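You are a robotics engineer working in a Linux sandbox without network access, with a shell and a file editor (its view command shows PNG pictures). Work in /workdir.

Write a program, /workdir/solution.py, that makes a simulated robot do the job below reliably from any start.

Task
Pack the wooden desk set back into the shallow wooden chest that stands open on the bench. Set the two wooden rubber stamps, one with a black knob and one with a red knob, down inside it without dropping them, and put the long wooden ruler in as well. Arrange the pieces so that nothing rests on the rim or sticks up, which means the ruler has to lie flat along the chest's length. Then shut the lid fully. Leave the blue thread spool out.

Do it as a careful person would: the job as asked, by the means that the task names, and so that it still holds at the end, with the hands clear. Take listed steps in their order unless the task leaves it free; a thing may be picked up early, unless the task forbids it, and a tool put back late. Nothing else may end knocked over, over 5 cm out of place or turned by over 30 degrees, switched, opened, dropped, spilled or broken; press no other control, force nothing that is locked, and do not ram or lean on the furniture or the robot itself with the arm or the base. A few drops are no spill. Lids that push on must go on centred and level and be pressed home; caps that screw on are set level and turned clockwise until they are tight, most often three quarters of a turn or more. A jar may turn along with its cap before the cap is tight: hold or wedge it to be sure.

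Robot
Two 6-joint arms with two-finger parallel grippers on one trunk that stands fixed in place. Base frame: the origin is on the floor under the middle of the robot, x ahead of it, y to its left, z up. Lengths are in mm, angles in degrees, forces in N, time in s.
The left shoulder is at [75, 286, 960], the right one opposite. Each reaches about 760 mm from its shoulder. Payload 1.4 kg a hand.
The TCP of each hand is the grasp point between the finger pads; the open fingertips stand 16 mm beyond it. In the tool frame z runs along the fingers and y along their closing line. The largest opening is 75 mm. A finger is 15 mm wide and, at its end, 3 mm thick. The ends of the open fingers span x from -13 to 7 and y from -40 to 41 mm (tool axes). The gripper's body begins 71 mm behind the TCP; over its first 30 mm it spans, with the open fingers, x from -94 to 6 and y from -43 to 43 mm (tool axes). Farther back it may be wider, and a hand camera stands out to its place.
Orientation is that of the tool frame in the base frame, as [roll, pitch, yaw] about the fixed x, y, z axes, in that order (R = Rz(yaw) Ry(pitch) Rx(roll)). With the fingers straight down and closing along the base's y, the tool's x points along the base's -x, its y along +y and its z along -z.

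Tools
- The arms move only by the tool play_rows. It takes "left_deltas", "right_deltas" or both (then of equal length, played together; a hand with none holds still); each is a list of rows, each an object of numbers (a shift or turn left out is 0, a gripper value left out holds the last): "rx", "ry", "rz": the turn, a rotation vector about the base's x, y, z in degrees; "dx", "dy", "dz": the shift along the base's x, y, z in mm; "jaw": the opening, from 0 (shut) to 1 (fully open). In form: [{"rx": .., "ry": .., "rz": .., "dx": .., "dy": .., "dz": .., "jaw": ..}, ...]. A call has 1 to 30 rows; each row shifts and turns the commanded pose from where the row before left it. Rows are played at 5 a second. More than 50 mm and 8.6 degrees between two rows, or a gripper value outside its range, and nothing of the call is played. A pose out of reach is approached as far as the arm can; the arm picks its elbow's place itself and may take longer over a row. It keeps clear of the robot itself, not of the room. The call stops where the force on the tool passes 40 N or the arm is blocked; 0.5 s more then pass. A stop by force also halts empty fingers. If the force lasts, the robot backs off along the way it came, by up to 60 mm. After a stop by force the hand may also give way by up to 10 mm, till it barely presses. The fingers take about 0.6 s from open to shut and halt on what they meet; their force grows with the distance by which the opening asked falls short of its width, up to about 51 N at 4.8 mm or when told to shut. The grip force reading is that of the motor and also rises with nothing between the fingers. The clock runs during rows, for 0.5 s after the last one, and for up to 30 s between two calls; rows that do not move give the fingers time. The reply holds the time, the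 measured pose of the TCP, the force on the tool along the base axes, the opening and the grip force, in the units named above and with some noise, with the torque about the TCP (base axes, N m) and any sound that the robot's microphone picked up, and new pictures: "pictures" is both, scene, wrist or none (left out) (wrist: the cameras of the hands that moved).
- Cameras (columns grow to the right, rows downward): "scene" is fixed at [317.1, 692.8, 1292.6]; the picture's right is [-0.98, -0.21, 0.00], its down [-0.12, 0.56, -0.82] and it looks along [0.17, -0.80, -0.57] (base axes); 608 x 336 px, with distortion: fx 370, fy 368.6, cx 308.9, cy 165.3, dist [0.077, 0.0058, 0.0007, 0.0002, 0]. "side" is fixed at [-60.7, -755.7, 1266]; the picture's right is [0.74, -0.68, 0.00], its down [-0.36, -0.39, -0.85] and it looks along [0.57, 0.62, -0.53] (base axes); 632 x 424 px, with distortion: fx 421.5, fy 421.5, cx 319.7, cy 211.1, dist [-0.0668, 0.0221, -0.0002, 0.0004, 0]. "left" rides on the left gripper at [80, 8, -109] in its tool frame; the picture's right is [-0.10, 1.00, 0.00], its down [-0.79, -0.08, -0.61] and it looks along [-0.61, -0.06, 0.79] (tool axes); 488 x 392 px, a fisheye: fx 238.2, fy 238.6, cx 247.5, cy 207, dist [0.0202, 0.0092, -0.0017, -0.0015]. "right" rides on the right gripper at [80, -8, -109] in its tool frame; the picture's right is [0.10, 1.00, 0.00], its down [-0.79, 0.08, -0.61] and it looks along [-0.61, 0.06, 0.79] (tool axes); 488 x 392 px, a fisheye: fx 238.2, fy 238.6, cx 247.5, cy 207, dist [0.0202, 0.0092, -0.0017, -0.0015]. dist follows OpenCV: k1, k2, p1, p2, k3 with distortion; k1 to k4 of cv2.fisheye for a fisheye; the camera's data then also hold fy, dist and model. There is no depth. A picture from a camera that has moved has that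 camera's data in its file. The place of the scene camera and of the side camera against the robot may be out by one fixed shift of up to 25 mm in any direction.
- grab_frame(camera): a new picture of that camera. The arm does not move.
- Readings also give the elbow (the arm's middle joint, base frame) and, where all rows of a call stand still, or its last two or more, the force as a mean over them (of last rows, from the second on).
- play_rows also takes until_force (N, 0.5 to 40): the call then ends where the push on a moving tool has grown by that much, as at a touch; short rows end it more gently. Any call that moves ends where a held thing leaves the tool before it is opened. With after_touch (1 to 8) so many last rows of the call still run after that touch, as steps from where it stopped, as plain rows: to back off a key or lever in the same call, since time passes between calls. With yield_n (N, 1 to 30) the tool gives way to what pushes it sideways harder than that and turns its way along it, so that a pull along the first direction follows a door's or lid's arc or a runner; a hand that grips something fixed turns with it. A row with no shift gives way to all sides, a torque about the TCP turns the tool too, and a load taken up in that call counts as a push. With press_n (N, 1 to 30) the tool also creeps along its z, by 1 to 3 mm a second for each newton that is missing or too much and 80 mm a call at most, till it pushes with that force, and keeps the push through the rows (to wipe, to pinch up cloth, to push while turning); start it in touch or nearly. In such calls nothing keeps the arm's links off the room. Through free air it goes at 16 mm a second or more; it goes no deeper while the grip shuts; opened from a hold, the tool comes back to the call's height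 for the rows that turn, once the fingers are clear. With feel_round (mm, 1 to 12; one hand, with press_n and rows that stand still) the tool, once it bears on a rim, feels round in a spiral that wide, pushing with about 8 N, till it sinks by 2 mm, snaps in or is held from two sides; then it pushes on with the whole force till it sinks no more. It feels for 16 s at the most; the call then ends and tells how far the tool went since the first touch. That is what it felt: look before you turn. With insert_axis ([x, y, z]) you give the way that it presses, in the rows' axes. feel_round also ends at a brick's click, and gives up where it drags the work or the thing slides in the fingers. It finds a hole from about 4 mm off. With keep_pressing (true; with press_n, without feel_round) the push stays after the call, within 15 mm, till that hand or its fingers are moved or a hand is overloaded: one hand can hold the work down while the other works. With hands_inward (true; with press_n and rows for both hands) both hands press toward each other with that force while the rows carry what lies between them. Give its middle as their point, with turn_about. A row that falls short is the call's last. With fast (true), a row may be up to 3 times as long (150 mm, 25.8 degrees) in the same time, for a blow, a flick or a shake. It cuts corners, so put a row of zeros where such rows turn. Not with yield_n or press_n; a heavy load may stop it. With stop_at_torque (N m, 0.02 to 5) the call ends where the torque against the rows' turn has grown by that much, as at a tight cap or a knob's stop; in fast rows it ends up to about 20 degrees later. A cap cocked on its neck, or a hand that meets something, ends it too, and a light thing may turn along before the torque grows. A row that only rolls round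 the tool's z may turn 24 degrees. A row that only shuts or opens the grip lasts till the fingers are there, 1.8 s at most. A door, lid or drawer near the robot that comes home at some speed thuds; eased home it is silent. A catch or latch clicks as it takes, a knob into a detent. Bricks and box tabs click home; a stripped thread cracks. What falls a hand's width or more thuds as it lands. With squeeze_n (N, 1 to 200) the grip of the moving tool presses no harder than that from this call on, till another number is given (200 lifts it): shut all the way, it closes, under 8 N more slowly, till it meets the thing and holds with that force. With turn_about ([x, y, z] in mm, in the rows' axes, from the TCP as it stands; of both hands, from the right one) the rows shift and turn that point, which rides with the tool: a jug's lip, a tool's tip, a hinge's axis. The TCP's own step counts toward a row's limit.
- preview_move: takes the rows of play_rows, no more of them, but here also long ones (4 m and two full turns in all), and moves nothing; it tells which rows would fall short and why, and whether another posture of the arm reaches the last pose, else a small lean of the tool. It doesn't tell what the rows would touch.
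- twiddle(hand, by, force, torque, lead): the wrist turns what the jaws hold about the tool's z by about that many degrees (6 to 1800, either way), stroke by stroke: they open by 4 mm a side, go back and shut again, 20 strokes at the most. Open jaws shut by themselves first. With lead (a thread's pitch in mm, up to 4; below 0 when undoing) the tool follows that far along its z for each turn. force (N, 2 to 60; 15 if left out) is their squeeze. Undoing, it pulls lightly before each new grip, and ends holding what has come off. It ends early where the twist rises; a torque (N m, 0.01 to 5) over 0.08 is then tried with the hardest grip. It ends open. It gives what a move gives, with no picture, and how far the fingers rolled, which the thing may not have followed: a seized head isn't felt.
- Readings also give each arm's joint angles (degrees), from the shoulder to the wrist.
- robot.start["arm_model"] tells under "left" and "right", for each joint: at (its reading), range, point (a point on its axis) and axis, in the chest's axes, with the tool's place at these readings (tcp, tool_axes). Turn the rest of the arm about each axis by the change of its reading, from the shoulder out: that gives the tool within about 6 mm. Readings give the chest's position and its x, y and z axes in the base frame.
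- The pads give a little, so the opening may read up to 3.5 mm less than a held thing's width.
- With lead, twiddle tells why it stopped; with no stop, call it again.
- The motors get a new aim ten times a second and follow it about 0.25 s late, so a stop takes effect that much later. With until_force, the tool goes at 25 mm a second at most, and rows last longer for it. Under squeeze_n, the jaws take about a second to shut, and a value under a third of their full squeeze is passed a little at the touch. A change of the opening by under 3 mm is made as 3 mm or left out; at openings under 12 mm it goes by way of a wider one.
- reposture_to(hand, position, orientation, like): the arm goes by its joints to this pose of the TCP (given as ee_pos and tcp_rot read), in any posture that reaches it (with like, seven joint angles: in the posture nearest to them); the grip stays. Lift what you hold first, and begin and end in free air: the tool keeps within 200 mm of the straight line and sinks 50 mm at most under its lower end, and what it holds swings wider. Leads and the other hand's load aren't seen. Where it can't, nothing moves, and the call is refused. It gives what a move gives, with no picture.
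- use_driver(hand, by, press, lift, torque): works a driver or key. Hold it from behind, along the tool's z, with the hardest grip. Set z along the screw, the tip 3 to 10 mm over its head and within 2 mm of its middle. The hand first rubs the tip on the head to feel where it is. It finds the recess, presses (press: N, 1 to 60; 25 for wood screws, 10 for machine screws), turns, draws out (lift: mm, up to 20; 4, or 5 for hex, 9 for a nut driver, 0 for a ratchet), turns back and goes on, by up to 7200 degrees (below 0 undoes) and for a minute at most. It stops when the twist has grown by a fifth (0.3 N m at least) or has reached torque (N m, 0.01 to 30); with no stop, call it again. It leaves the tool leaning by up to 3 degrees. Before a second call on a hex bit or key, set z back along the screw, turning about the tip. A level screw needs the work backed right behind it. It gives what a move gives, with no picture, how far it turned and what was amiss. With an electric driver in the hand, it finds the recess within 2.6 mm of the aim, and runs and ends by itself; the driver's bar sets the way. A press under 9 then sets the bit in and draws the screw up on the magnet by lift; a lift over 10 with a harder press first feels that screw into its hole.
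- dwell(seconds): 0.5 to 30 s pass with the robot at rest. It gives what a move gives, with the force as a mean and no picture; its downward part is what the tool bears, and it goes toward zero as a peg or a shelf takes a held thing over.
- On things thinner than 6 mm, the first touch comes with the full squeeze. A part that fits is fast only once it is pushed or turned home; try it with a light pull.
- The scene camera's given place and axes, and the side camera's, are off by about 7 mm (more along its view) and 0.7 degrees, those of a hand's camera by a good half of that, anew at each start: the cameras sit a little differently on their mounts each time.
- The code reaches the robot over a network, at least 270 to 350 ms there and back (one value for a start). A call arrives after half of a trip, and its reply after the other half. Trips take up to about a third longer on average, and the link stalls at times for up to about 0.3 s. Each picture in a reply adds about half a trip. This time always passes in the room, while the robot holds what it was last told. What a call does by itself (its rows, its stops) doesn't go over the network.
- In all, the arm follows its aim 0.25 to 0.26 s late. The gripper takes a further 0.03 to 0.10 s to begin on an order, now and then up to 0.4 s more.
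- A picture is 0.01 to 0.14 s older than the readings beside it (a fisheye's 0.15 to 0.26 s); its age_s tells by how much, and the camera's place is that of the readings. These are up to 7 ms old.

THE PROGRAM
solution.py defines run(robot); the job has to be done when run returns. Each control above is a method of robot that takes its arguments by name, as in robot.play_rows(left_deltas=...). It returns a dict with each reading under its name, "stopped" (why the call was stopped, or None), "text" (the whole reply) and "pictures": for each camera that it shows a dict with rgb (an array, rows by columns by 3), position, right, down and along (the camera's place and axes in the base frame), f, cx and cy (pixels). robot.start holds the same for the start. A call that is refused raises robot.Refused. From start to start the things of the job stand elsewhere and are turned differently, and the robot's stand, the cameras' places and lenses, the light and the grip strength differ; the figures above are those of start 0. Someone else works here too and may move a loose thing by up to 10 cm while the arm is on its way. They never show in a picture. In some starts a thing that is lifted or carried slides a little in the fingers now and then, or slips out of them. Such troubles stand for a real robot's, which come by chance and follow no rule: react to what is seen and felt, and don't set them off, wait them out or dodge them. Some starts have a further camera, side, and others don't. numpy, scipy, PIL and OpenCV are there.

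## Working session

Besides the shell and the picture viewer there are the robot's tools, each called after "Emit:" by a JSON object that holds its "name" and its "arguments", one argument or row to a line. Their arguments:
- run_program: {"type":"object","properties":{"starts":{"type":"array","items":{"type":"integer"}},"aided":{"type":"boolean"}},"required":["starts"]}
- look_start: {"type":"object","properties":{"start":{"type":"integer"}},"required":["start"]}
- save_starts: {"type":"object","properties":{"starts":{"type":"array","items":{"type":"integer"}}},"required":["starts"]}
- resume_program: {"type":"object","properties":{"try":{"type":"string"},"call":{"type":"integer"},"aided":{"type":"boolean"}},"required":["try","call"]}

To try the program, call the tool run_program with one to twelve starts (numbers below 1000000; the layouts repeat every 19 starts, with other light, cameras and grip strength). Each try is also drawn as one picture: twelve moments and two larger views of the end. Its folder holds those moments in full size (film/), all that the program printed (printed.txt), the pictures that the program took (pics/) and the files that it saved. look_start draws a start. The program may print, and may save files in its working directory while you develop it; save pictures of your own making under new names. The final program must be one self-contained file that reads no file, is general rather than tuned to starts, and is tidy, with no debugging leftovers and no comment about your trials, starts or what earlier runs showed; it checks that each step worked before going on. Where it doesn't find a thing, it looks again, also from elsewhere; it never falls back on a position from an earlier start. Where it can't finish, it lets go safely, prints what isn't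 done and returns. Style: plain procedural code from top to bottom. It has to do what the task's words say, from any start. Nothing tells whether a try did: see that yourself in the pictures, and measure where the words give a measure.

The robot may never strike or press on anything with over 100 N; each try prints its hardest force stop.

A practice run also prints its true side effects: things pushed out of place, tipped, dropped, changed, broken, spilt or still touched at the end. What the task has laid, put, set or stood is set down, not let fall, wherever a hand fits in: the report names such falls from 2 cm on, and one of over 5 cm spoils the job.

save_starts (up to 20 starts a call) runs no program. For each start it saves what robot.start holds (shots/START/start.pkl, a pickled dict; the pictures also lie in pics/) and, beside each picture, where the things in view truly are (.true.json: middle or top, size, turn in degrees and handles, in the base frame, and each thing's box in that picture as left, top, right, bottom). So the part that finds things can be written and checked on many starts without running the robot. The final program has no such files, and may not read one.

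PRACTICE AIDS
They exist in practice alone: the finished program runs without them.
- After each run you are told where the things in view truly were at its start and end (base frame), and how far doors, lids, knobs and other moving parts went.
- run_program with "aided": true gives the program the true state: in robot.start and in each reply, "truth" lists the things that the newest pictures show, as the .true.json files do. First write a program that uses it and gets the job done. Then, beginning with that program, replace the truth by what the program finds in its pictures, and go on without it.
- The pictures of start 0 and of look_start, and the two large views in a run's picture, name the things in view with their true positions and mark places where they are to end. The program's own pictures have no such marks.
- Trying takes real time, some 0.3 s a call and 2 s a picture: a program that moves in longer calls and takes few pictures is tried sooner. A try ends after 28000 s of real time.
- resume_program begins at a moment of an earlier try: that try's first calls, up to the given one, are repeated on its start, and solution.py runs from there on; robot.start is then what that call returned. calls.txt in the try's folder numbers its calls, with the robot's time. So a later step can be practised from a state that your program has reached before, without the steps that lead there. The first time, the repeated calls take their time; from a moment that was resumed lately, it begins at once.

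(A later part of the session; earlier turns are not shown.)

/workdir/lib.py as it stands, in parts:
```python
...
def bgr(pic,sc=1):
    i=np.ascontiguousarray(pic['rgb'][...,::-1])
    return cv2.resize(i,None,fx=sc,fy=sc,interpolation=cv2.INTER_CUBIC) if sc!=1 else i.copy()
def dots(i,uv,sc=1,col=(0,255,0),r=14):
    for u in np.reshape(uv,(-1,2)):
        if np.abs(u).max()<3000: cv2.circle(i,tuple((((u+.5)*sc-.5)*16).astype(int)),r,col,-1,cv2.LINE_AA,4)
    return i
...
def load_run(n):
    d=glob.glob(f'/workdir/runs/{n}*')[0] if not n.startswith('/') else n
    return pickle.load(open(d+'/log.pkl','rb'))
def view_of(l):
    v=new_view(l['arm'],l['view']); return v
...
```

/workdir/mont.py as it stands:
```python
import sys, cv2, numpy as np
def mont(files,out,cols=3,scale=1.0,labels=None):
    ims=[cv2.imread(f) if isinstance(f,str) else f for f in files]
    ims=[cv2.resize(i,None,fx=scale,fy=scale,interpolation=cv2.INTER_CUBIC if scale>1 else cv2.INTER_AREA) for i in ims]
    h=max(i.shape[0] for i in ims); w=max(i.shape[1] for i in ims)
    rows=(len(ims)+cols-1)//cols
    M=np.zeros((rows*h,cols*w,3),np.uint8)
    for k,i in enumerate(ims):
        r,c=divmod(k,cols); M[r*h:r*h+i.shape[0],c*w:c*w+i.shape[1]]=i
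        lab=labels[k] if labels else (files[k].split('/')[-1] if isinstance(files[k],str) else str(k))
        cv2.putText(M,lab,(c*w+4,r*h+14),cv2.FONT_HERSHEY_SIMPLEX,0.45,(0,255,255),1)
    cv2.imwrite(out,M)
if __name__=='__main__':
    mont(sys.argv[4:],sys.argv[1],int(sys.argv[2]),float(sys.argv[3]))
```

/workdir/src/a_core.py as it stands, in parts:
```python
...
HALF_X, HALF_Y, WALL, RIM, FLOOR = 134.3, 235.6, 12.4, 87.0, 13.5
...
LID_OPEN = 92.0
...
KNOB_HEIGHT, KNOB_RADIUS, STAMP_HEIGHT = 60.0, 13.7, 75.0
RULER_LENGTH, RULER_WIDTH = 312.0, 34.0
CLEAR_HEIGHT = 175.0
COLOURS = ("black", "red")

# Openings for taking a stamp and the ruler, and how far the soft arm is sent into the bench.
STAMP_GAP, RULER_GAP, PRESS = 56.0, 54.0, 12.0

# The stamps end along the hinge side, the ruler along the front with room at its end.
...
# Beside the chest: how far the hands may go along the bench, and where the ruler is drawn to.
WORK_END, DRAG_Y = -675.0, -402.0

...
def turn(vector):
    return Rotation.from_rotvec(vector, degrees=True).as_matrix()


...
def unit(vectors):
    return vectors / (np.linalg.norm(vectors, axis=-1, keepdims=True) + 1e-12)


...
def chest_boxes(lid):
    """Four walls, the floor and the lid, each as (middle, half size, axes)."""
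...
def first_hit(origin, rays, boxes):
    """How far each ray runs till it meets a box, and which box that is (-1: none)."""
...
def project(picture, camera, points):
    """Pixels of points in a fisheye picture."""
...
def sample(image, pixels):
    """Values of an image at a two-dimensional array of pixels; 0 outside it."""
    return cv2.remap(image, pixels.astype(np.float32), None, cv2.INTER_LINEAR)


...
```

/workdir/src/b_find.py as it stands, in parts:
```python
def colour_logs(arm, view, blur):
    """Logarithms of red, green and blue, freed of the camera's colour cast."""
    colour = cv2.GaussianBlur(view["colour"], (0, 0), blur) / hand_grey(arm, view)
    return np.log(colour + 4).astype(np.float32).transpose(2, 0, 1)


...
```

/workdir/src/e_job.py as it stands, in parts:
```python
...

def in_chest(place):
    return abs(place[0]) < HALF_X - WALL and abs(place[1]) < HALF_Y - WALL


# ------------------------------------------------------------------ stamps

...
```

View /workdir/v/m.png

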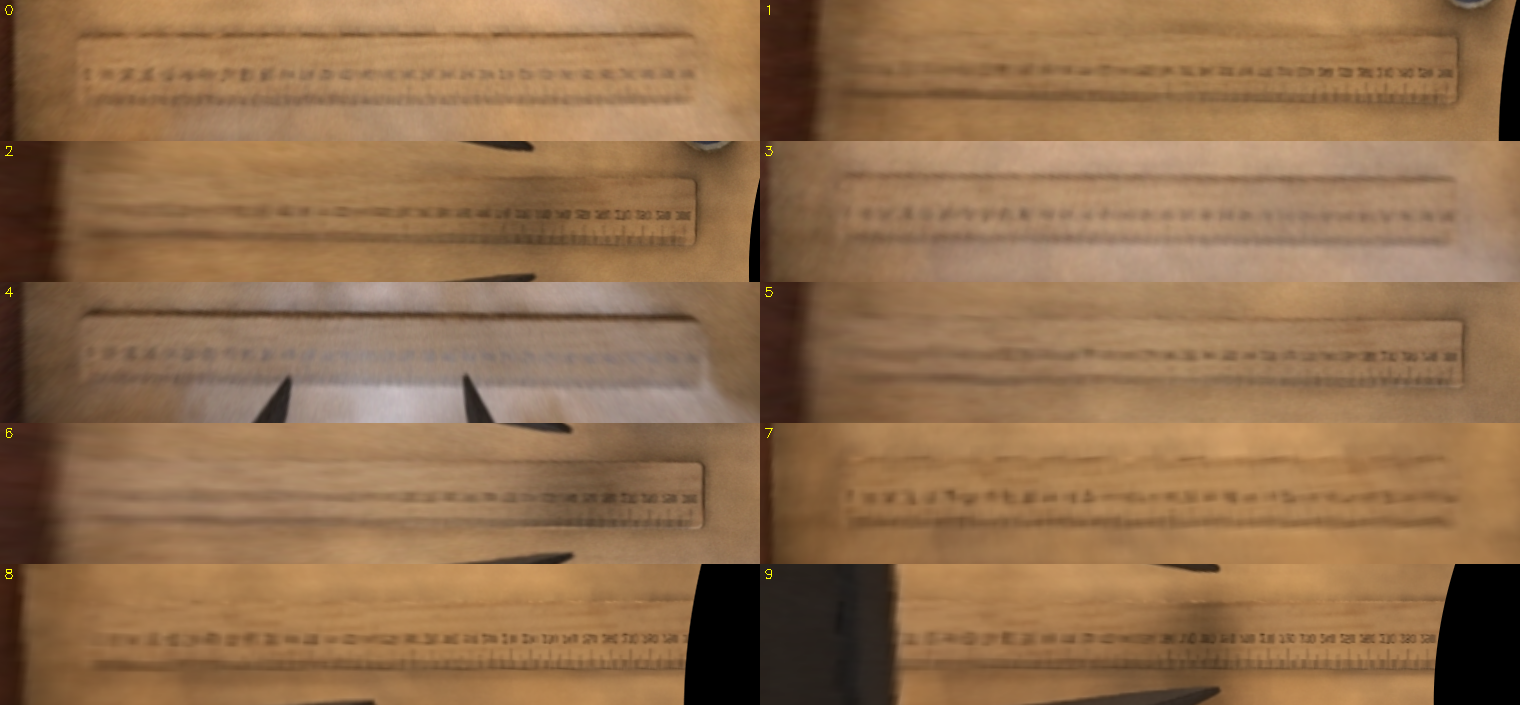

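```bash
cd /workdir && cat > src/d_things.py <<'E'


# ------------------------------------------------------------------ seeing things

def in_chest(places):
    return (np.abs(places[..., 0]) < HALF_X - WALL) & (np.abs(places[..., 1]) < HALF_Y - WALL)


def in_sight(view, points):
    """Which points the picture shows, hidden by neither the hand nor the chest."""
    camera, flat = view["camera"], points.reshape(-1, 3)
    free = first_hit(camera[0], unit(flat - camera[0]), chest_boxes(LID_OPEN))[0]
    clear = (free > np.linalg.norm(flat - camera[0], axis=1) - 2).reshape(points.shape[:-1])
    return clear & (sample(view["free"], project(view, camera, points)) > 0.5)


def ground(cell):
    """A grid of places on the bench and on the chest's floor."""
    x, y = np.meshgrid(np.arange(-BENCH_HALF, BENCH_HALF, cell), np.arange(WORK_END, -WORK_END, cell))
    places = np.dstack([x, y, 0 * x])
    places[in_chest(places), 2] = FLOOR
    return places


def tints(arm, view, blur):
    """Brightness, red over green, and green over blue, as logarithms."""
    red, green, blue = colour_logs(arm, view, blur)
    return np.dstack([green, red - green, green - blue])


def knob_outline(camera, places):
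    """Points on the outlines of knobs on stamps at these places, and their outward normals."""
    sight = unit(places + KNOB_HEIGHT * Z - camera[0])[:, None]
    side = unit(np.cross(sight, Z))
    angles = np.radians(np.arange(0, 360, 22.5))[:, None]
    normals = np.cos(angles) * side + np.sin(angles) * np.cross(side, sight)
    heights, radii = np.array(KNOB_SHAPE)[1:].T
    level = normals * [1, 1, 0]
    ring = (normals[..., 2:] * heights + np.linalg.norm(level, axis=-1, keepdims=True) * radii).argmax(-1)
    bulb = heights[ring, None] * Z + radii[ring, None] * unit(level)
    levels = np.array([24.0, 30, 36, 44, 50, 55, 65])[:, None]
    flanks = [levels * Z + s * side * np.interp(levels, *np.array(KNOB_SHAPE).T) for s in (-1, 1)]
    return (places[:, None] + np.concatenate([bulb, *flanks], 1),
            np.concatenate([normals, *(s * side + 0 * levels for s in (-1, 1))], 1))


def knob_likeness(view, colours, places, margin):
    """How clearly the colour changes across the outlines of knobs at these places, from 0 to 1."""
    points, normals = knob_outline(view["camera"], places)
    pixels = [project(view, view["camera"], points + s * margin * normals) for s in (-1, 1)]
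    inner, outer = (sample(colours, at) for at in pixels)
    step = np.linalg.norm((outer - inner) * [1, 2, 2], axis=2) * sample(view["free"], pixels[1])
    return (step / (step + 0.35)).mean(1)


def find_stamp(arm, view, colour):
    """Where the foot of the upright stamp with this knob is, or None."""
    camera, places = view["camera"], ground(4)
    knobs = places + KNOB_HEIGHT * Z
    light, reddish, yellowish = sample(tints(arm, view, 2), project(view, camera, knobs)).transpose(2, 0, 1)
    if colour == "red":
        coloured = (reddish > 0.6) & (reddish - yellowish > 0.55)
    else:
        coloured = (light < 4.6) & (np.abs(reddish - 0.1) < 0.3) & (np.abs(yellowish) < 0.3)
    near = np.linalg.norm(knobs - camera[0], axis=2) < 520
    places = places[coloured & near & in_sight(view, knobs) & in_sight(view, places + 22 * Z)]
    if not len(places):
        return None
    place = places[knob_likeness(view, tints(arm, view, 1.5), places, 3.5).argmax()]
    sight, level, colours = unit(place + KNOB_HEIGHT * Z - camera[0]), place[2], tints(arm, view, 0.7)
    side = unit(np.cross(sight, Z))
    steps = np.array(list(itertools.product(range(-3, 4), repeat=3))) @ [side, np.cross(side, sight), 3 * sight]
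    for size, margin in ((1.5, 2.5), (0.6, 1.5), (0.3, 1.2)):
        places = place + size * steps
        likeness = knob_likeness(view, colours, places, margin)
        best = (likeness - ((places[:, 2] - level) / 40) ** 2).argmax()
        place = places[best]
    view["dbg"] = likeness[best]
    return place
E
python3 - <<'E'
import re
s=open('/workdir/src/a_core.py').read()
s=s.replace('''RULER_LENGTH, RULER_WIDTH = 312.0, 34.0
''','''KNOB_SHAPE = ((20, 8.0), (38, 6.5), (59.5, 14.0), (71.5, 11.0), (74.5, 5.0))
RULER_LENGTH, RULER_WIDTH = 312.0, 34.0
''').replace('WORK_END, DRAG_Y = -675.0, -402.0','BENCH_HALF, WORK_END, DRAG_Y = 190.0, -675.0, -402.0')
open('/workdir/src/a_core.py','w').write(s)
s=open('/workdir/src/e_job.py').read()
s=s.replace('''def in_chest(place):
    return abs(place[0]) < HALF_X - WALL and abs(place[1]) < HALF_Y - WALL


''','')
open('/workdir/src/e_job.py','w').write(s)
E
cat > t23.py <<'E'
from lib import *
runs=sys.argv[1:] or ['012_start0','012_start2','012_start5','012_start6']
for r in runs:
  for i,l in enumerate(load_run(r)['looks']):
    if l['caller'] in('lower_lid','press_lid','shut_lid'): continue
    v=view_of(l); s='%-11s %2d %-8s'%(r,i,l['caller'][:8]); t0=time.time()
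    for c in COLOURS:
        p=find_stamp(l['arm'],v,c); t=l['truth'].get(c)
        if t is None: continue
        tp=np.r_[t['p'][:2],t['foot']+(1.5 if t['foot']>5 else 0)]
        vis=in_sight(v,(tp+np.array([[[0,0,22],[0,0,60]]])))[0].astype(int)
        s+=' | %s %s %3d '%(c[0],vis,np.linalg.norm(tp+60*Z-v['camera'][0]))+('%-28s'%'None' if p is None else '%.2f %-23s'%(v['dbg'],np.round(p-tp,1) if np.linalg.norm(p-tp)<25 else 'X%s'%p.astype(int)))
    print(s)
print(time.time()-t0)
E
python3 t23.py 012_start0 012_start2 012_start5
```

```text
012_start0   0 look_at  | b [1 1] 592 0.38 X[-111  179   13]       | r [1 1] 688 0.48 X[-110  212   12]      
012_start0   1 look_at  | b [0 0] 676 0.46 X[-107  206   14]       | r [0 0] 787 0.35 X[-112 -141   13]      
012_start0   2 look_at  | b [0 0] 559 0.39 X[-107   69   13]       | r [0 0] 669 None                        
012_start0   3 look_at  | b [0 0] 388 0.37 X[-110  155   13]       | r [0 0] 442 0.52 X[-108 -211   13]      
012_start0   4 look_at  | b [0 0] 273 0.38 X[-102 -166   13]       | r [0 0] 307 0.47 X[-100 -207   15]      
012_start0   5 look_at  | b [0 0] 248 0.43 X[  68 -209   12]       | r [0 0] 318 0.47 X[ -38 -209   11]      
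012_start0   6 look_at  | b [1 1] 263 0.56 [-0.4 -3.8  0.8]        | r [1 1] 254 0.62 [-0.2 -2.7  2.4]       
012_start0   7 pick_sta | b [1 1] 181 0.63 [-1.1 -1.8  2.1]        | r [1 1] 200 0.73 [ 0.2 -0.7  1.5]       
012_start0   8 pick_sta | b [1 1] 148 0.68 [-0.1 -1.3  1.6]        | r [1 1] 171 0.76 [-1.   0.2  1.8]       
012_start0   9 pick_sta | b [1 1] 133 0.71 [ 0.7 -2.  -0.5]        | r [1 1] 158 0.76 [ 3.  -3.6 -2.4]       
012_start0  10 set_stam | b [1 1] 131 0.53 X[  43 -211    9]       | r [0 0] 244 0.47 X[   6 -212    9]      
012_start0  11 pack_sta | b [1 1] 182 0.54 X[  39 -210   11]       | r [0 0] 268 None                        
012_start0  12 pick_sta | b [0 1] 407 0.42 X[  42 -619    1]       | r [1 1] 197 0.68 [-2.4 -2.4  2.4]       
012_start0  13 pick_sta | b [0 1] 390 0.53 X[-128 -532    4]       | r [1 1] 155 0.72 [-3.1 -1.6  2.7]       
012_start0  14 pick_sta | b [0 0] 383 0.62 X[-130 -531   -2]       | r [1 1] 133 0.76 [-2.5 -2.1  2. ]       
012_start0  15 set_stam | b [1 1] 228 0.54 X[ -53 -166    7]       | r [1 1] 131 0.55 X[-106 -211   14]      
012_start0  16 pack_sta | b [1 1] 252 0.53 X[  29 -205   13]       | r [1 1] 197 0.62 [-1.3 -0.8  4.1]       
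012_start0  17 pick_sta | b [1 1] 258 0.58 X[ -78 -112   14]       | r [1 1] 182 0.69 [-2.   0.5  3.9]       
012_start0  18 pick_sta | b [1 1] 240 0.60 [-6.5  1.4  2.6]        | r [1 1] 153 0.76 [-2.4  1.7  3.1]       
012_start0  19 pick_sta | b [1 1] 230 0.57 [ 6.3 -3.7 -0.7]        | r [1 1] 137 0.80 [-5.3  3.   2.3]       
012_start0  20 set_stam | b [1 1] 311 0.60 [-3.9  9.6  2.5]        | r [1 1] 137 0.48 X[80 60 10]            
012_start0  21 pack_sta | b [1 1] 333 0.59 [-4.1 12.3  5.1]        | r [1 1] 190 0.66 [-1.9  2.4  3.2]       
012_start0  22 look_at  | b [1 1] 399 0.48 [-2.1 -2.7  0.2]        | r [1 1] 572 0.34 X[38 12 14]            
012_start0  23 hover_ov | b [0 1] 335 0.40 X[  31 -600    0]       | r [0 0] 541 None                        
012_start0  24 hover_ov | b [0 0] 323 0.45 X[  21 -606   -3]       | r [0 0] 533 None                        
012_start0  25 pack_rul | b [0 1] 379 0.53 [-2.9 -4.2  0.4]        | r [1 0] 559 0.42 [ -9.2 -18.   -0.1]    
012_start0  26 hover_ov | b [0 0] 453 0.40 X[-159 -528    2]       | r [0 0] 678 None                        
012_start0  27 hover_ov | b [0 0] 444 0.51 X[ -82 -576   -4]       | r [0 0] 672 None                        
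012_start0  28 lay_rule | b [1 1] 189 0.53 [ 0.4  3.  -0.8]        | r [1 0] 341 0.47 [-2.4 -4.7 -1.1]       
012_start0  29 lay_rule | b [1 1] 141 0.66 [ 0.4 -2.4 -0.1]        | r [0 0] 335 None                        
012_start0  30 pack_rul | b [1 1] 218 0.52 [-1.6 -2.3  1.8]        | r [0 0] 376 0.51 X[ -74 -209   12]      
012_start2   0 look_at  | b [1 1] 589 0.46 X[-110  205   13]       | r [1 1] 685 0.49 X[ 60 215  13]         
012_start2   1 look_at  | b [0 1] 663 0.47 X[-111  206   13]       | r [1 1] 773 0.30 X[ -18 -166   15]      
012_start2   2 look_at  | b [0 0] 529 0.48 X[-104  193   11]       | r [0 0] 639 0.50 X[ 39 215  12]         
012_start2   3 look_at  | b [0 0] 366 0.48 X[  77 -212   14]       | r [0 0] 415 0.45 X[ -43 -210   14]      
012_start2   4 look_at  | b [0 0] 278 0.31 X[-173 -244    0]       | r [0 0] 309 0.48 X[  76 -205   14]      
012_start2   5 look_at  | b [0 0] 246 0.48 X[  65 -211   11]       | r [0 0] 310 None                        
012_start2   6 look_at  | b [1 1] 276 0.55 [-1.  -6.   1.2]        | r [1 1] 259 0.60 [-0.7 -5.4  2. ]       
012_start2   7 pick_sta | b [1 1] 193 0.65 [-2.1 -2.4  2.3]        | r [1 1] 192 0.71 [-0.5 -1.4  2.3]       
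012_start2   8 pick_sta | b [1 1] 158 0.70 [-2.2 -1.6  2.4]        | r [1 1] 158 0.71 [-3.6  0.1  1.3]       
012_start2   9 pick_sta | b [1 1] 139 0.74 [-2.6 -2.4  2.3]        | r [1 1] 141 0.78 [-3.5  0.3  0.6]       
012_start2  10 set_stam | b [1 1] 137 0.45 X[ -62 -214   11]       | r [0 0] 269 0.48 X[  46 -210   12]      
012_start2  11 pack_sta | b [1 1] 188 0.54 X[ -86 -148   14]       | r [0 0] 292 0.50 X[ -26 -212   11]      
012_start2  12 pick_sta | b [1 1] 189 0.62 [-1.8 -0.5  4.2]        | r [1 1] 409 0.66 [  2.3 -14.5   1.3]    
012_start2  13 pick_sta | b [1 1] 156 0.70 [-0.6 -1.8  3.1]        | r [1 1] 392 0.65 [ 1.3 -9.8  1.3]       
012_start2  14 pick_sta | b [1 1] 142 0.74 [-1.2 -0.3  1.4]        | r [1 1] 386 0.60 X[ -97 -470    1]      
012_start2  15 set_stam | b [1 1] 139 0.51 X[72 66  9]             | r [0 0] 538 0.53 X[ 46 191  14]         
012_start2  16 pack_sta | b [1 1] 192 0.58 [-3.2  3.6  2.7]        | r [0 0] 552 0.47 X[  84 -166   15]      
012_start2  17 pick_sta | b [1 1] 616 0.45 X[-132 -547    7]       | r [1 1] 193 0.68 [-2.3 -5.4  2.3]       
012_start2  18 pick_sta | b [1 1] 606 0.53 X[-137 -540    0]       | r [1 1] 155 0.71 [ 1.8 -4.1 -4.3]       
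012_start2  19 pick_sta | b [0 1] 604 0.79 X[ -99 -448   -2]       | r [1 1] 141 0.79 [ 0.6 -4.  -1.9]       
012_start2  20 set_stam | b [1 1] 353 0.54 [-6.9 -7.6  0.6]        | r [1 1] 139 0.47 X[  47 -214   11]      
012_start2  21 pack_sta | b [1 1] 374 0.53 [2. 1. 2.]              | r [1 1] 189 0.69 [-2.4 -2.   4. ]       
012_start2  22 pick_sta | b [0 0] 289 0.73 X[ -55 -144   16]       | r [1 1] 192 0.73 [-2.6  0.1  3.7]       
012_start2  23 pick_sta | b [0 0] 268 0.57 X[ -86 -132   15]       | r [1 1] 156 0.79 [-1.2 -0.6  2.5]       
012_start2  24 pick_sta | b [0 0] 260 0.69 X[ -40 -155   12]       | r [1 1] 142 0.81 [ 0.1 -1.5  1.7]       
012_start2  25 set_stam | b [1 1] 136 0.62 [-3.4  4.4  1.6]        | r [1 1] 138 0.51 X[ 66 167  13]         
012_start2  26 pack_sta | b [1 1] 181 0.59 X[ 11 141  13]          | r [1 1] 192 0.67 [-1.1  1.1  2.8]       
012_start2  27 look_at  | b [1 1] 587 0.37 X[  76 -625    0]       | r [1 1] 664 None                        
012_start2  28 hover_ov | b [0 0] 537 0.45 X[  42 -609   -3]       | r [0 0] 621 None                        
012_start2  29 hover_ov | b [0 0] 530 0.40 X[  38 -595    1]       | r [0 0] 616 None                        
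012_start2  30 pack_rul | b [0 0] 527 0.43 X[  66 -623    0]       | r [0 0] 607 None                        
012_start2  31 hover_ov | b [0 0] 711 0.53 X[ -78 -588    6]       | r [0 0] 800 None                        
012_start2  32 hover_ov | b [0 0] 707 0.45 X[ -90 -578    2]       | r [0 0] 797 None                        
012_start2  33 lay_rule | b [0 0] 371 0.41 X[  47 -121   15]       | r [0 0] 452 0.46 X[  25 -205   13]      
012_start2  34 lay_rule | b [0 0] 366 0.30 X[  38 -579    1]       | r [0 0] 453 None                        
012_start2  35 pack_rul | b [1 0] 400 0.41 X[22 26 14]             | r [1 1] 480 0.40 [-1.3 -9.2  0.5]       
012_start5   0 look_at  | b [1 1] 615 0.57 X[-110  213   13]       | r [1 1] 714 0.57 X[-110  213   13]      
012_start5   1 look_at  | b [0 0] 679 0.36 X[-179  230    0]       | r [0 0] 790 0.42 X[-113  117   12]      
012_start5   2 look_at  | b [0 1] 577 0.40 X[-107 -110   14]       | r [1 1] 688 0.43 X[-106 -140   14]      
012_start5   3 look_at  | b [0 0] 387 0.37 X[-111  158   13]       | r [0 0] 445 0.40 X[-109  188   13]      
012_start5   4 look_at  | b [0 0] 275 0.37 X[-176 -236    0]       | r [0 0] 309 0.44 X[-104 -206   14]      
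012_start5   5 look_at  | b [0 0] 247 0.38 X[  43 -209   13]       | r [0 0] 316 0.38 X[ -42 -209   14]      
012_start5   6 look_at  | b [1 1] 264 0.55 [-0.2 -4.6  0.7]        | r [1 1] 262 0.63 [-0.6 -3.8  1.7]       
012_start5   7 pick_sta | b [1 1] 193 0.58 [-0.2 -2.2  1.6]        | r [1 1] 219 0.72 [ 0.7 -2.3  1.2]       
012_start5   8 pick_sta | b [1 1] 156 0.64 [-4.1 -2.8  3.1]        | r [1 1] 187 0.74 [-0.6 -3.7  1.2]       
012_start5   9 pick_sta | b [1 1] 136 0.69 [-4.  -2.4  2.1]        | r [1 1] 172 0.76 [-3.3 -0.5  2.6]       
012_start5  10 set_stam | b [1 1] 132 0.36 X[ 59 -69  13]          | r [0 0] 343 None                        
012_start5  11 pack_sta | b [1 1] 192 0.51 [-1.4  1.1  2.5]        | r [0 0] 366 None                        
012_start5  12 pick_sta | b [0 0] 413 0.55 X[-124 -526    7]       | r [1 1] 188 0.71 [ 0.9 -4.9  2.3]       
012_start5  13 pick_sta | b [0 0] 402 0.61 X[-128 -521   -2]       | r [1 1] 151 0.75 [-1.7 -3.5  3.1]       
012_start5  14 pick_sta | b [0 0] 397 0.50 X[-192 -645   -1]       | r [1 1] 138 0.78 [-1.2 -3.1  1.5]       
012_start5  15 set_stam | b [1 0] 222 0.44 X[  41 -154   12]       | r [1 1] 136 0.46 X[  69 -116   14]      
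012_start5  16 pack_sta | b [1 1] 251 0.58 X[  32 -194   10]       | r [1 1] 186 0.68 [ 0.3 -0.8  2.5]       
012_start5  17 look_at  | b [1 1] 446 0.46 [-1.3 -7.6  0. ]        | r [1 1] 393 0.59 [-1.2 -6.3  0.8]       
012_start5  18 hover_ov | b [0 0] 500 0.46 X[ -74 -567   -4]       | r [0 0] 416 None                        
012_start5  19 hover_ov | b [0 0] 489 0.36 X[-135 -419   -1]       | r [0 0] 403 None                        
012_start5  20 lay_rule | b [1 1] 219 0.51 [-2.2  0.2  0.4]        | r [1 1] 203 0.62 [-2.8 -0.   3.7]       
012_start5  21 lay_rule | b [1 1] 166 0.63 [-2.6 -3.7  1.5]        | r [1 0] 130 0.43 X[ -75 -178   14]      
012_start5  22 pack_rul | b [1 1] 250 0.49 [0.2 0.7 1.1]           | r [1 1] 225 0.59 [-0.6 -1.2  2.6]       
0.13408255577087402
```

```bash
cd /workdir && cat > t24.py <<'E'
from lib import *
D={'black':[], 'red':[]}
for r in ['008_start4','010_start1','010_start4','012_start0','012_start2','012_start5','012_start6','012_start7','012_start12']:
  for i,l in enumerate(load_run(r)['looks']):
    if l['caller'] in('lower_lid','press_lid','shut_lid'): continue
    v=view_of(l); T=tints(l['arm'],v,2); cam=v['camera']
    for c in COLOURS:
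        t=l['truth'].get(c)
        if t is None or t['foot']>14: continue
        tp=np.r_[t['p'][:2],t['foot']]
        if in_sight(v,(tp+np.array([[[0,0,22],[0,0,60]]]))).all() and np.linalg.norm(tp+60*Z-cam[0])<330:
            k=sample(T,project(v,cam,tp+np.array([[[0,0,57.]]])))[0,0]
            h=turn(t['yaw']*Z)@X
            b=sample(T,project(v,cam,tp+np.array([[24*h+20*Z,-24*h+20*Z]])))[0]
            D[c].append([t['foot']>5,*k,k[1]-k[2],*b.mean(0),b.mean(0)[1]-b.mean(0)[2],b.mean(0)[0]-k[0]])
np.set_printoptions(precision=2)
for c in D:
    d=np.array(D[c])
    for inside in(0,1):
        print(c,inside,(d[:,0]==inside).sum(),'light reddish yellowish diff | block ... | block-knob light'); print(np.percentile(d[d[:,0]==inside,1:],[0,5,50,95,100],axis=0))
E
python3 t24.py
```

```text
black 0 36 light reddish yellowish diff | block ... | block-knob light
[[ 3.43 -0.13 -0.15 -0.06  4.46 -0.06 -0.01 -0.15  0.48]
 [ 3.55 -0.09 -0.12 -0.04  4.54 -0.05  0.02 -0.13  0.55]
 [ 3.84 -0.03 -0.06  0.03  4.98  0.07  0.13 -0.07  1.15]
 [ 4.2   0.03  0.    0.11  5.17  0.19  0.31 -0.01  1.59]
 [ 4.38  0.04  0.04  0.12  5.24  0.21  0.35  0.01  1.6 ]]
black 1 56 light reddish yellowish diff | block ... | block-knob light
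[[ 2.56 -0.17 -0.17 -0.12  3.88 -0.07 -0.01 -0.28  0.27]
 [ 2.74 -0.09 -0.12 -0.01  4.03  0.02  0.05 -0.23  0.34]
 [ 3.33  0.02 -0.05  0.06  4.38  0.21  0.39 -0.17  1.02]
 [ 3.99  0.12  0.06  0.16  4.65  0.3   0.48  0.08  1.54]
 [ 4.26  0.17  0.13  0.18  4.96  0.55  0.5   0.36  1.8 ]]
red 0 66 light reddish yellowish diff | block ... | block-knob light
[[ 2.65  0.48 -0.03  0.22  2.86 -0.09 -0.15 -0.18  0.21]
 [ 3.3   0.68  0.02  0.7   4.44 -0.05 -0.06 -0.15  0.6 ]
 [ 3.74  1.09  0.12  0.95  5.05  0.08  0.14 -0.05  1.3 ]
 [ 4.18  1.2   0.22  1.07  5.29  0.35  0.3   0.31  1.74]
 [ 4.48  1.24  0.25  1.1   5.41  0.62  0.33  0.4   1.8 ]]
red 1 36 light reddish yellowish diff | block ... | block-knob light
[[ 2.86  1.    0.04  0.86  3.78 -0.04  0.01 -0.23  0.31]
 [ 2.94  1.02  0.08  0.9   3.96 -0.    0.06 -0.22  0.37]
 [ 3.42  1.16  0.14  0.99  4.3   0.24  0.25 -0.09  0.94]
 [ 3.78  1.28  0.23  1.12  4.72  0.67  0.47  0.44  1.58]
 [ 3.82  1.3   0.26  1.14  4.89  0.7   0.5   0.45  1.69]]
```

```bash
cd /workdir && python3 - <<'E'
s=open('/workdir/src/d_things.py').read()
i=s.index('def knob_likeness')
s=s[:i]+'''def ramp(values, none, full):
    return np.clip((values - none) / (full - none), 0, 1)


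def looks_like(colours, name):
    """How much these tints look like the paint of a knob, like pale wood or like blue thread, from 0 to 1."""
    light, reddish, yellowish = np.moveaxis(colours, -1, 0)
    if name == "red":
        return ramp(reddish, 0.45, 0.9) * ramp(reddish - yellowish, 0.45, 0.8)
    if name == "black":
        return ramp(np.hypot(reddish, yellowish + 0.04), 0.36, 0.2) * ramp(light, 4.8, 4.4)
    if name == "blue":
        return ramp(reddish + yellowish, -0.4, -0.7)
    return ramp(reddish - yellowish, 0.22, 0.1) * ramp(light, 3.4, 3.8) * ramp(yellowish, -0.15, -0.05)


def knob_match(view, colours, places, margin):
    """The tints inside the outlines of knobs at these places, and how clear the outlines are."""
    points, normals = knob_outline(view["camera"], places)
    pixels = [project(view, view["camera"], points + s * margin * normals) for s in (-1, 1)]
    inner, outer = (sample(colours, at) for at in pixels)
    step = np.linalg.norm((outer - inner) * [1, 2, 2], axis=2) * sample(view["free"], pixels[1])
    return inner, (step / (step + 0.35)).mean(1)


def stamp_likeness(view, colours, places, colour):
    """How much these places show a knob of this colour over a block of paler wood."""
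    inner, outline = knob_match(view, colours, places, 3.5)
    rings = [20 * Z + radius * turn(angle * Z) @ X for radius in (13, 24) for angle in range(0, 360, 30)]
    block = sample(colours, project(view, view["camera"], places[:, None] + rings))
    paler = block[..., 0] > np.median(inner[..., 0], axis=1)[:, None] + 0.3
    return (outline * looks_like(inner, colour).mean(1)
            * ramp((looks_like(block, "pale") * paler).mean(1), 0.05, 0.25))


def find_stamp(arm, view, colour):
    """Where the foot of the upright stamp with this knob is, or None."""
    camera, places, colours = view["camera"], ground(4), tints(arm, view, 1.2)
    knobs = places + (KNOB_HEIGHT - 3) * Z
    coloured = looks_like(sample(colours, project(view, camera, knobs)), colour) > 0.3
    places = places[coloured & (np.linalg.norm(knobs - camera[0], axis=2) < SIGHT)][:30000]
    if not len(places):
        return None
    seen = in_sight(view, places[:, None] + [22 * Z, KNOB_HEIGHT * Z]).all(1)
    likeness = stamp_likeness(view, colours, places, colour) * seen
    view["dbg"] = likeness.max()
    if likeness.max() < 0.1:
        return None
    place = places[likeness.argmax()]
    sight, level, colours = unit(place + KNOB_HEIGHT * Z - camera[0]), place[2], tints(arm, view, 0.7)
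    side = unit(np.cross(sight, Z))
    steps = np.array(list(itertools.product(range(-3, 4), repeat=3))) @ [side, np.cross(side, sight), 3 * sight]
    for size, margin in ((1.2, 2.5), (0.6, 1.5), (0.3, 1.2)):
        places = place + size * steps
        outline = knob_match(view, colours, places, margin)[1]
        place = places[(outline - ((places[:, 2] - level) / 30) ** 2).argmax()]
    view["dbg2"] = outline.max()
    return place
'''
open('/workdir/src/d_things.py','w').write(s)
s=open('/workdir/src/a_core.py').read()
s=s.replace('''COLOURS = ("black", "red")
''','''COLOURS = ("black", "red")

# How far from a camera the things can be told apart.
SIGHT = 420.0
''')
open('/workdir/src/a_core.py','w').write(s)
E
cat > t23.py <<'E'
from lib import *
runs=sys.argv[1:] or ['008_start4','010_start1','010_start4','012_start0','012_start2','012_start5','012_start6','012_start7','012_start12']
good={c:[] for c in COLOURS}; bad=[]; missed=[]
for r in runs:
  for i,l in enumerate(load_run(r)['looks']):
    if l['caller'] in('lower_lid','press_lid','shut_lid'): continue
    v=view_of(l)
    for c in COLOURS:
        t=l['truth'].get(c)
        if t is None or t['foot']>14: continue
        p=find_stamp(l['arm'],v,c)
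        tp=np.r_[t['p'][:2],t['foot']+(1.5 if t['foot']>5 else 0)]
        d=np.linalg.norm(tp+60*Z-v['camera'][0])
        vis=in_sight(v,(tp+np.array([[[0,0,22],[0,0,60]]]))).all() and d<SIGHT-20
        tag='%s %d %s %s in%d d%d'%(r,i,l['caller'][:6],c,t['foot']>5,d)
        if p is not None and np.linalg.norm(p-tp)<22: good[c].append([v['dbg'],v['dbg2'],d,t['foot']>5,*(p-tp),tag])
        elif p is not None: bad.append((round(v['dbg'],2),round(v['dbg2'],2),tag,vis,p.astype(int)))
        elif vis: missed.append(tag)
np.set_printoptions(precision=2)
for c in COLOURS:
    g=np.array([x[:-1] for x in good[c]]); 
    for k in(0,1): print(c,k,(g[:,3]==k).sum()); print(np.percentile(g[g[:,3]==k][:,[0,1,4,5,6]],[0,5,50,95,100],axis=0))
    print([(round(x[0],2),x[-1]) for x in sorted(good[c])[:6]])
print(len(bad)); [print(b) for b in sorted(bad,key=lambda b:-b[0])[:25]]; print(missed)
E
python3 t23.py
```

```text
black 0 36
[[ 0.38  0.53 -5.09 -5.69 -1.11]
 [ 0.41  0.55 -4.34 -4.93 -0.24]
 [ 0.63  0.65 -1.42 -2.39  1.56]
 [ 0.73  0.74  0.48 -0.83  2.4 ]
 [ 0.75  0.75  0.74 -0.61  2.66]]
black 1 60
[[ 0.34  0.35 -4.97 -8.11 -1.81]
 [ 0.4   0.47 -3.05 -4.32 -0.78]
 [ 0.53  0.54 -0.28  0.34  0.65]
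 [ 0.66  0.66  2.98  4.96  2.36]
 [ 0.68  0.74  8.27 21.19  3.34]]
[(np.float64(0.34), '012_start0 19 pick_s black in1 d230'), (np.float64(0.37), '012_start0 22 look_a black in1 d399'), (np.float64(0.38), '012_start2 7 pick_s black in0 d193'), (np.float64(0.39), '008_start4 15 lay_ru black in1 d168'), (np.float64(0.4), '012_start7 24 lay_ru black in1 d135'), (np.float64(0.4), '010_start4 7 pick_s black in0 d187')]
red 0 67
[[  0.24   0.6   -5.9  -21.16  -3.05]
 [  0.29   0.61  -3.94  -8.48  -1.69]
 [  0.56   0.73  -0.57  -2.42   1.27]
 [  0.76   0.79   2.45   0.33   2.13]
 [  0.84   0.8    3.17   3.8    2.43]]
red 1 47
[[  0.11   0.31  -5.33 -20.9   -2.58]
 [  0.3    0.43  -4.51  -5.87  -1.87]
 [  0.62   0.66   0.17  -0.49   1.22]
 [  0.73   0.79   2.78   2.87   2.94]
 [  0.76   0.81   5.2    4.3    3.1 ]]
[(np.float64(0.11), '012_start12 21 lay_ru red in1 d131'), (np.float64(0.18), '012_start6 22 pack_r red in1 d344'), (np.float64(0.24), '010_start1 12 pick_s red in0 d412'), (np.float64(0.26), '010_start4 7 pick_s red in0 d201'), (np.float64(0.27), '012_start2 13 pick_s red in0 d392'), (np.float64(0.28), '012_start2 12 pick_s red in0 d409')]
128
(np.float64(0.57), np.float64(0.44), '010_start4 1 look_a black in0 d674', np.False_, array([-185,  106,    1]))
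(np.float64(0.57), np.float64(0.4), '012_start12 1 look_a black in0 d676', np.False_, array([-184,  151,    0]))
(np.float64(0.55), np.float64(0.39), '012_start6 4 look_a black in0 d276', np.False_, array([-183, -119,    1]))
(np.float64(0.54), np.float64(0.42), '012_start5 4 look_a black in0 d275', np.False_, array([-178, -141,    0]))
(np.float64(0.52), np.float64(0.37), '012_start5 1 look_a black in0 d679', np.False_, array([-180,  228,    0]))
(np.float64(0.51), np.float64(0.37), '010_start1 20 set_st black in1 d367', np.False_, array([-106,    9,   13]))
(np.float64(0.51), np.float64(0.34), '012_start5 0 look_a black in0 d615', np.False_, array([-188,   59,    0]))
(np.float64(0.51), np.float64(0.39), '012_start7 4 look_a black in0 d266', np.False_, array([-177, -176,    0]))
(np.float64(0.5), np.float64(0.34), '012_start5 3 look_a black in0 d387', np.False_, array([-187,  -97,    0]))
(np.float64(0.5), np.float64(0.41), '012_start6 1 look_a black in0 d683', np.False_, array([-188,  173,    0]))
(np.float64(0.5), np.float64(0.36), '012_start7 1 look_a black in0 d666', np.False_, array([-184,  137,    0]))
(np.float64(0.49), np.float64(0.37), '010_start1 11 pack_s black in1 d196', np.True_, array([-107,   69,   13]))
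(np.float64(0.48), np.float64(0.36), '010_start1 35 pack_r black in1 d402', np.False_, array([-184, -224,   -1]))
(np.float64(0.48), np.float64(0.33), '010_start4 17 look_a black in1 d457', np.False_, array([-189, -269,    0]))
(np.float64(0.48), np.float64(0.34), '012_start6 3 look_a black in0 d401', np.False_, array([-188,  -86,    0]))
(np.float64(0.47), np.float64(0.34), '012_start12 4 look_a black in0 d273', np.False_, array([-175, -264,    0]))
(np.float64(0.46), np.float64(0.32), '010_start4 0 look_a black in0 d606', np.False_, array([-191,   29,    0]))
(np.float64(0.46), np.float64(0.38), '010_start4 4 look_a black in0 d277', np.False_, array([-176, -200,    1]))
(np.float64(0.46), np.float64(0.37), '012_start0 5 look_a black in0 d248', np.False_, array([-107,  104,   12]))
(np.float64(0.46), np.float64(0.38), '012_start0 26 hover_ black in1 d453', np.False_, array([-179, -475,    0]))
(np.float64(0.46), np.float64(0.43), '012_start2 35 pack_r black in1 d400', np.False_, array([-168, -207,   -1]))
(np.float64(0.46), np.float64(0.38), '012_start5 22 pack_r black in1 d250', np.True_, array([-171, -177,    0]))
(np.float64(0.45), np.float64(0.44), '008_start4 8 pick_s black in1 d453', np.False_, array([ -30, -594,    1]))
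(np.float64(0.45), np.float64(0.39), '010_start1 31 hover_ black in1 d709', np.False_, array([-148, -530,    0]))
(np.float64(0.45), np.float64(0.35), '012_start6 5 look_a black in0 d257', np.False_, array([-106,  106,   13]))
['008_start4 4 set_st red in0 d304', '010_start4 10 set_st red in0 d302', '012_start12 10 set_st red in0 d309']
```

```bash
cd /workdir && python3 - <<'E'
s=open('/workdir/src/d_things.py').read()
s=s.replace('''    return inner, (step / (step + 0.35)).mean(1)
''','''    return inner, step / (step + 0.35)
''').replace('''    return (outline * looks_like(inner, colour).mean(1)
''','''    return (np.percentile(outline[:, :16], 25, axis=1) * looks_like(inner, colour).mean(1)
''').replace("outline = knob_match(view, colours, places, margin)[1]","outline = knob_match(view, colours, places, margin)[1].mean(1)")
open('/workdir/src/d_things.py','w').write(s)
E
sed -i 's/(round(x\[0\],2),x\[-1\])/"%.2f %.2f %s"%(x[0],x[1],x[-1])/; s/(round(v\[.dbg.\],2),round(v\[.dbg2.\],2),tag,vis,/(float(round(v["dbg"],2)),float(round(v["dbg2"],2)),tag,int(vis),/; s/\[:25\]/[:16]/' t23.py; python3 t23.py
```

```text
black 0 36
[[ 0.33  0.53 -4.6  -5.69 -1.11]
 [ 0.37  0.55 -4.22 -4.93 -0.12]
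 [ 0.62  0.65 -1.43 -2.5   1.71]
 [ 0.74  0.74  0.42 -0.68  2.58]
 [ 0.75  0.75  0.74 -0.61  2.66]]
black 1 61
[[ 0.28  0.47 -8.72 -8.11 -3.51]
 [ 0.36  0.48 -3.44 -4.31 -1.06]
 [ 0.52  0.54  0.1   0.15  0.59]
 [ 0.65  0.66  3.93  4.44  2.36]
 [ 0.69  0.74  8.27  6.93  2.75]]
['0.28 0.47 012_start0 15 set_st black in1 d228', '0.29 0.48 012_start0 22 look_a black in1 d399', '0.33 0.67 010_start4 7 pick_s black in0 d187', '0.35 0.56 012_start0 19 pick_s black in1 d230', '0.36 0.65 012_start2 7 pick_s black in0 d193', '0.36 0.53 008_start4 16 pack_r black in1 d248']
red 0 67
[[  0.23   0.53  -6.98 -17.59  -3.52]
 [  0.25   0.61  -3.66  -5.33  -2.57]
 [  0.53   0.72  -0.61  -2.46   1.2 ]
 [  0.78   0.78   2.49  -0.09   2.09]
 [  0.86   0.79   3.17   3.8    2.39]]
red 1 42
[[ 0.19  0.47 -5.28 -7.13 -2.53]
 [ 0.4   0.59 -2.5  -4.42 -0.27]
 [ 0.63  0.66  0.42 -0.42  1.45]
 [ 0.76  0.79  2.83  2.99  2.67]
 [ 0.78  0.81  5.2   4.3   3.07]]
['0.19 0.47 012_start0 28 lay_ru red in1 d341', '0.23 0.53 010_start1 12 pick_s red in0 d412', '0.23 0.75 008_start4 1 pick_s red in0 d201', '0.24 0.75 010_start4 7 pick_s red in0 d201', '0.25 0.66 012_start2 12 pick_s red in0 d409', '0.26 0.72 008_start4 6 pick_s red in0 d187']
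124
(0.5, 0.44, '010_start4 1 look_a black in0 d674', 0, array([-185,  106,    1]))
(0.49, 0.44, '008_start4 8 pick_s black in1 d453', 0, array([ -29, -595,    1]))
(0.49, 0.38, '012_start6 4 look_a black in0 d276', 0, array([-181, -203,    0]))
(0.48, 0.37, '012_start5 4 look_a black in0 d275', 0, array([-175, -236,    0]))
(0.48, 0.4, '012_start12 1 look_a black in0 d676', 0, array([-184,  151,    1]))
(0.46, 0.43, '012_start2 30 pack_r black in1 d527', 0, array([  66, -623,    0]))
(0.46, 0.34, '012_start12 4 look_a black in0 d273', 0, array([-175, -264,    0]))
(0.45, 0.33, '012_start7 4 look_a black in0 d266', 0, array([-177, -239,    0]))
(0.44, 0.4, '012_start6 1 look_a black in0 d683', 0, array([-186,  240,    0]))
(0.42, 0.37, '012_start5 1 look_a black in0 d679', 0, array([-180,  228,    0]))
(0.41, 0.4, '010_start4 14 pick_s black in1 d454', 0, array([ -37, -591,    2]))
(0.39, 0.36, '012_start5 16 pack_s black in1 d251', 1, array([  67, -105,   14]))
(0.39, 0.34, '012_start7 21 hover_ black in1 d460', 0, array([-170, -504,    1]))
(0.38, 0.45, '012_start2 29 hover_ black in1 d530', 0, array([  11, -601,    1]))
(0.37, 0.43, '012_start2 19 pick_s black in1 d604', 0, array([ -45, -610,    3]))
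(0.36, 0.41, '012_start0 26 hover_ black in1 d453', 0, array([-159, -507,    0]))
['008_start4 4 set_st red in0 d304', '008_start4 15 lay_ru red in1 d126', '010_start4 10 set_st red in0 d302', '010_start4 21 lay_ru red in1 d127', '012_start12 10 set_st red in0 d309']
```

```bash
cd /workdir && cat > t25.py <<'E'
from lib import *
ims=[]
for r,i in [('010_start4',1),('008_start4',8),('012_start6',4),('012_start2',30),('012_start5',16),('012_start7',21),('012_start2',29),('010_start4',7)]:
    l=load_run(r)['looks'][i]; v=view_of(l); p=find_stamp(l['arm'],v,'black'); im=bgr(v)
    im=(255*(im/255)**.7).astype(np.uint8)
    dots(im,project(v,v['camera'],knob_outline(v['camera'],p[None])[0]),r=12); ims.append(im)
mont(ims,'v/m.png',4)
E
python3 t25.py
```

```text
(no output)
```

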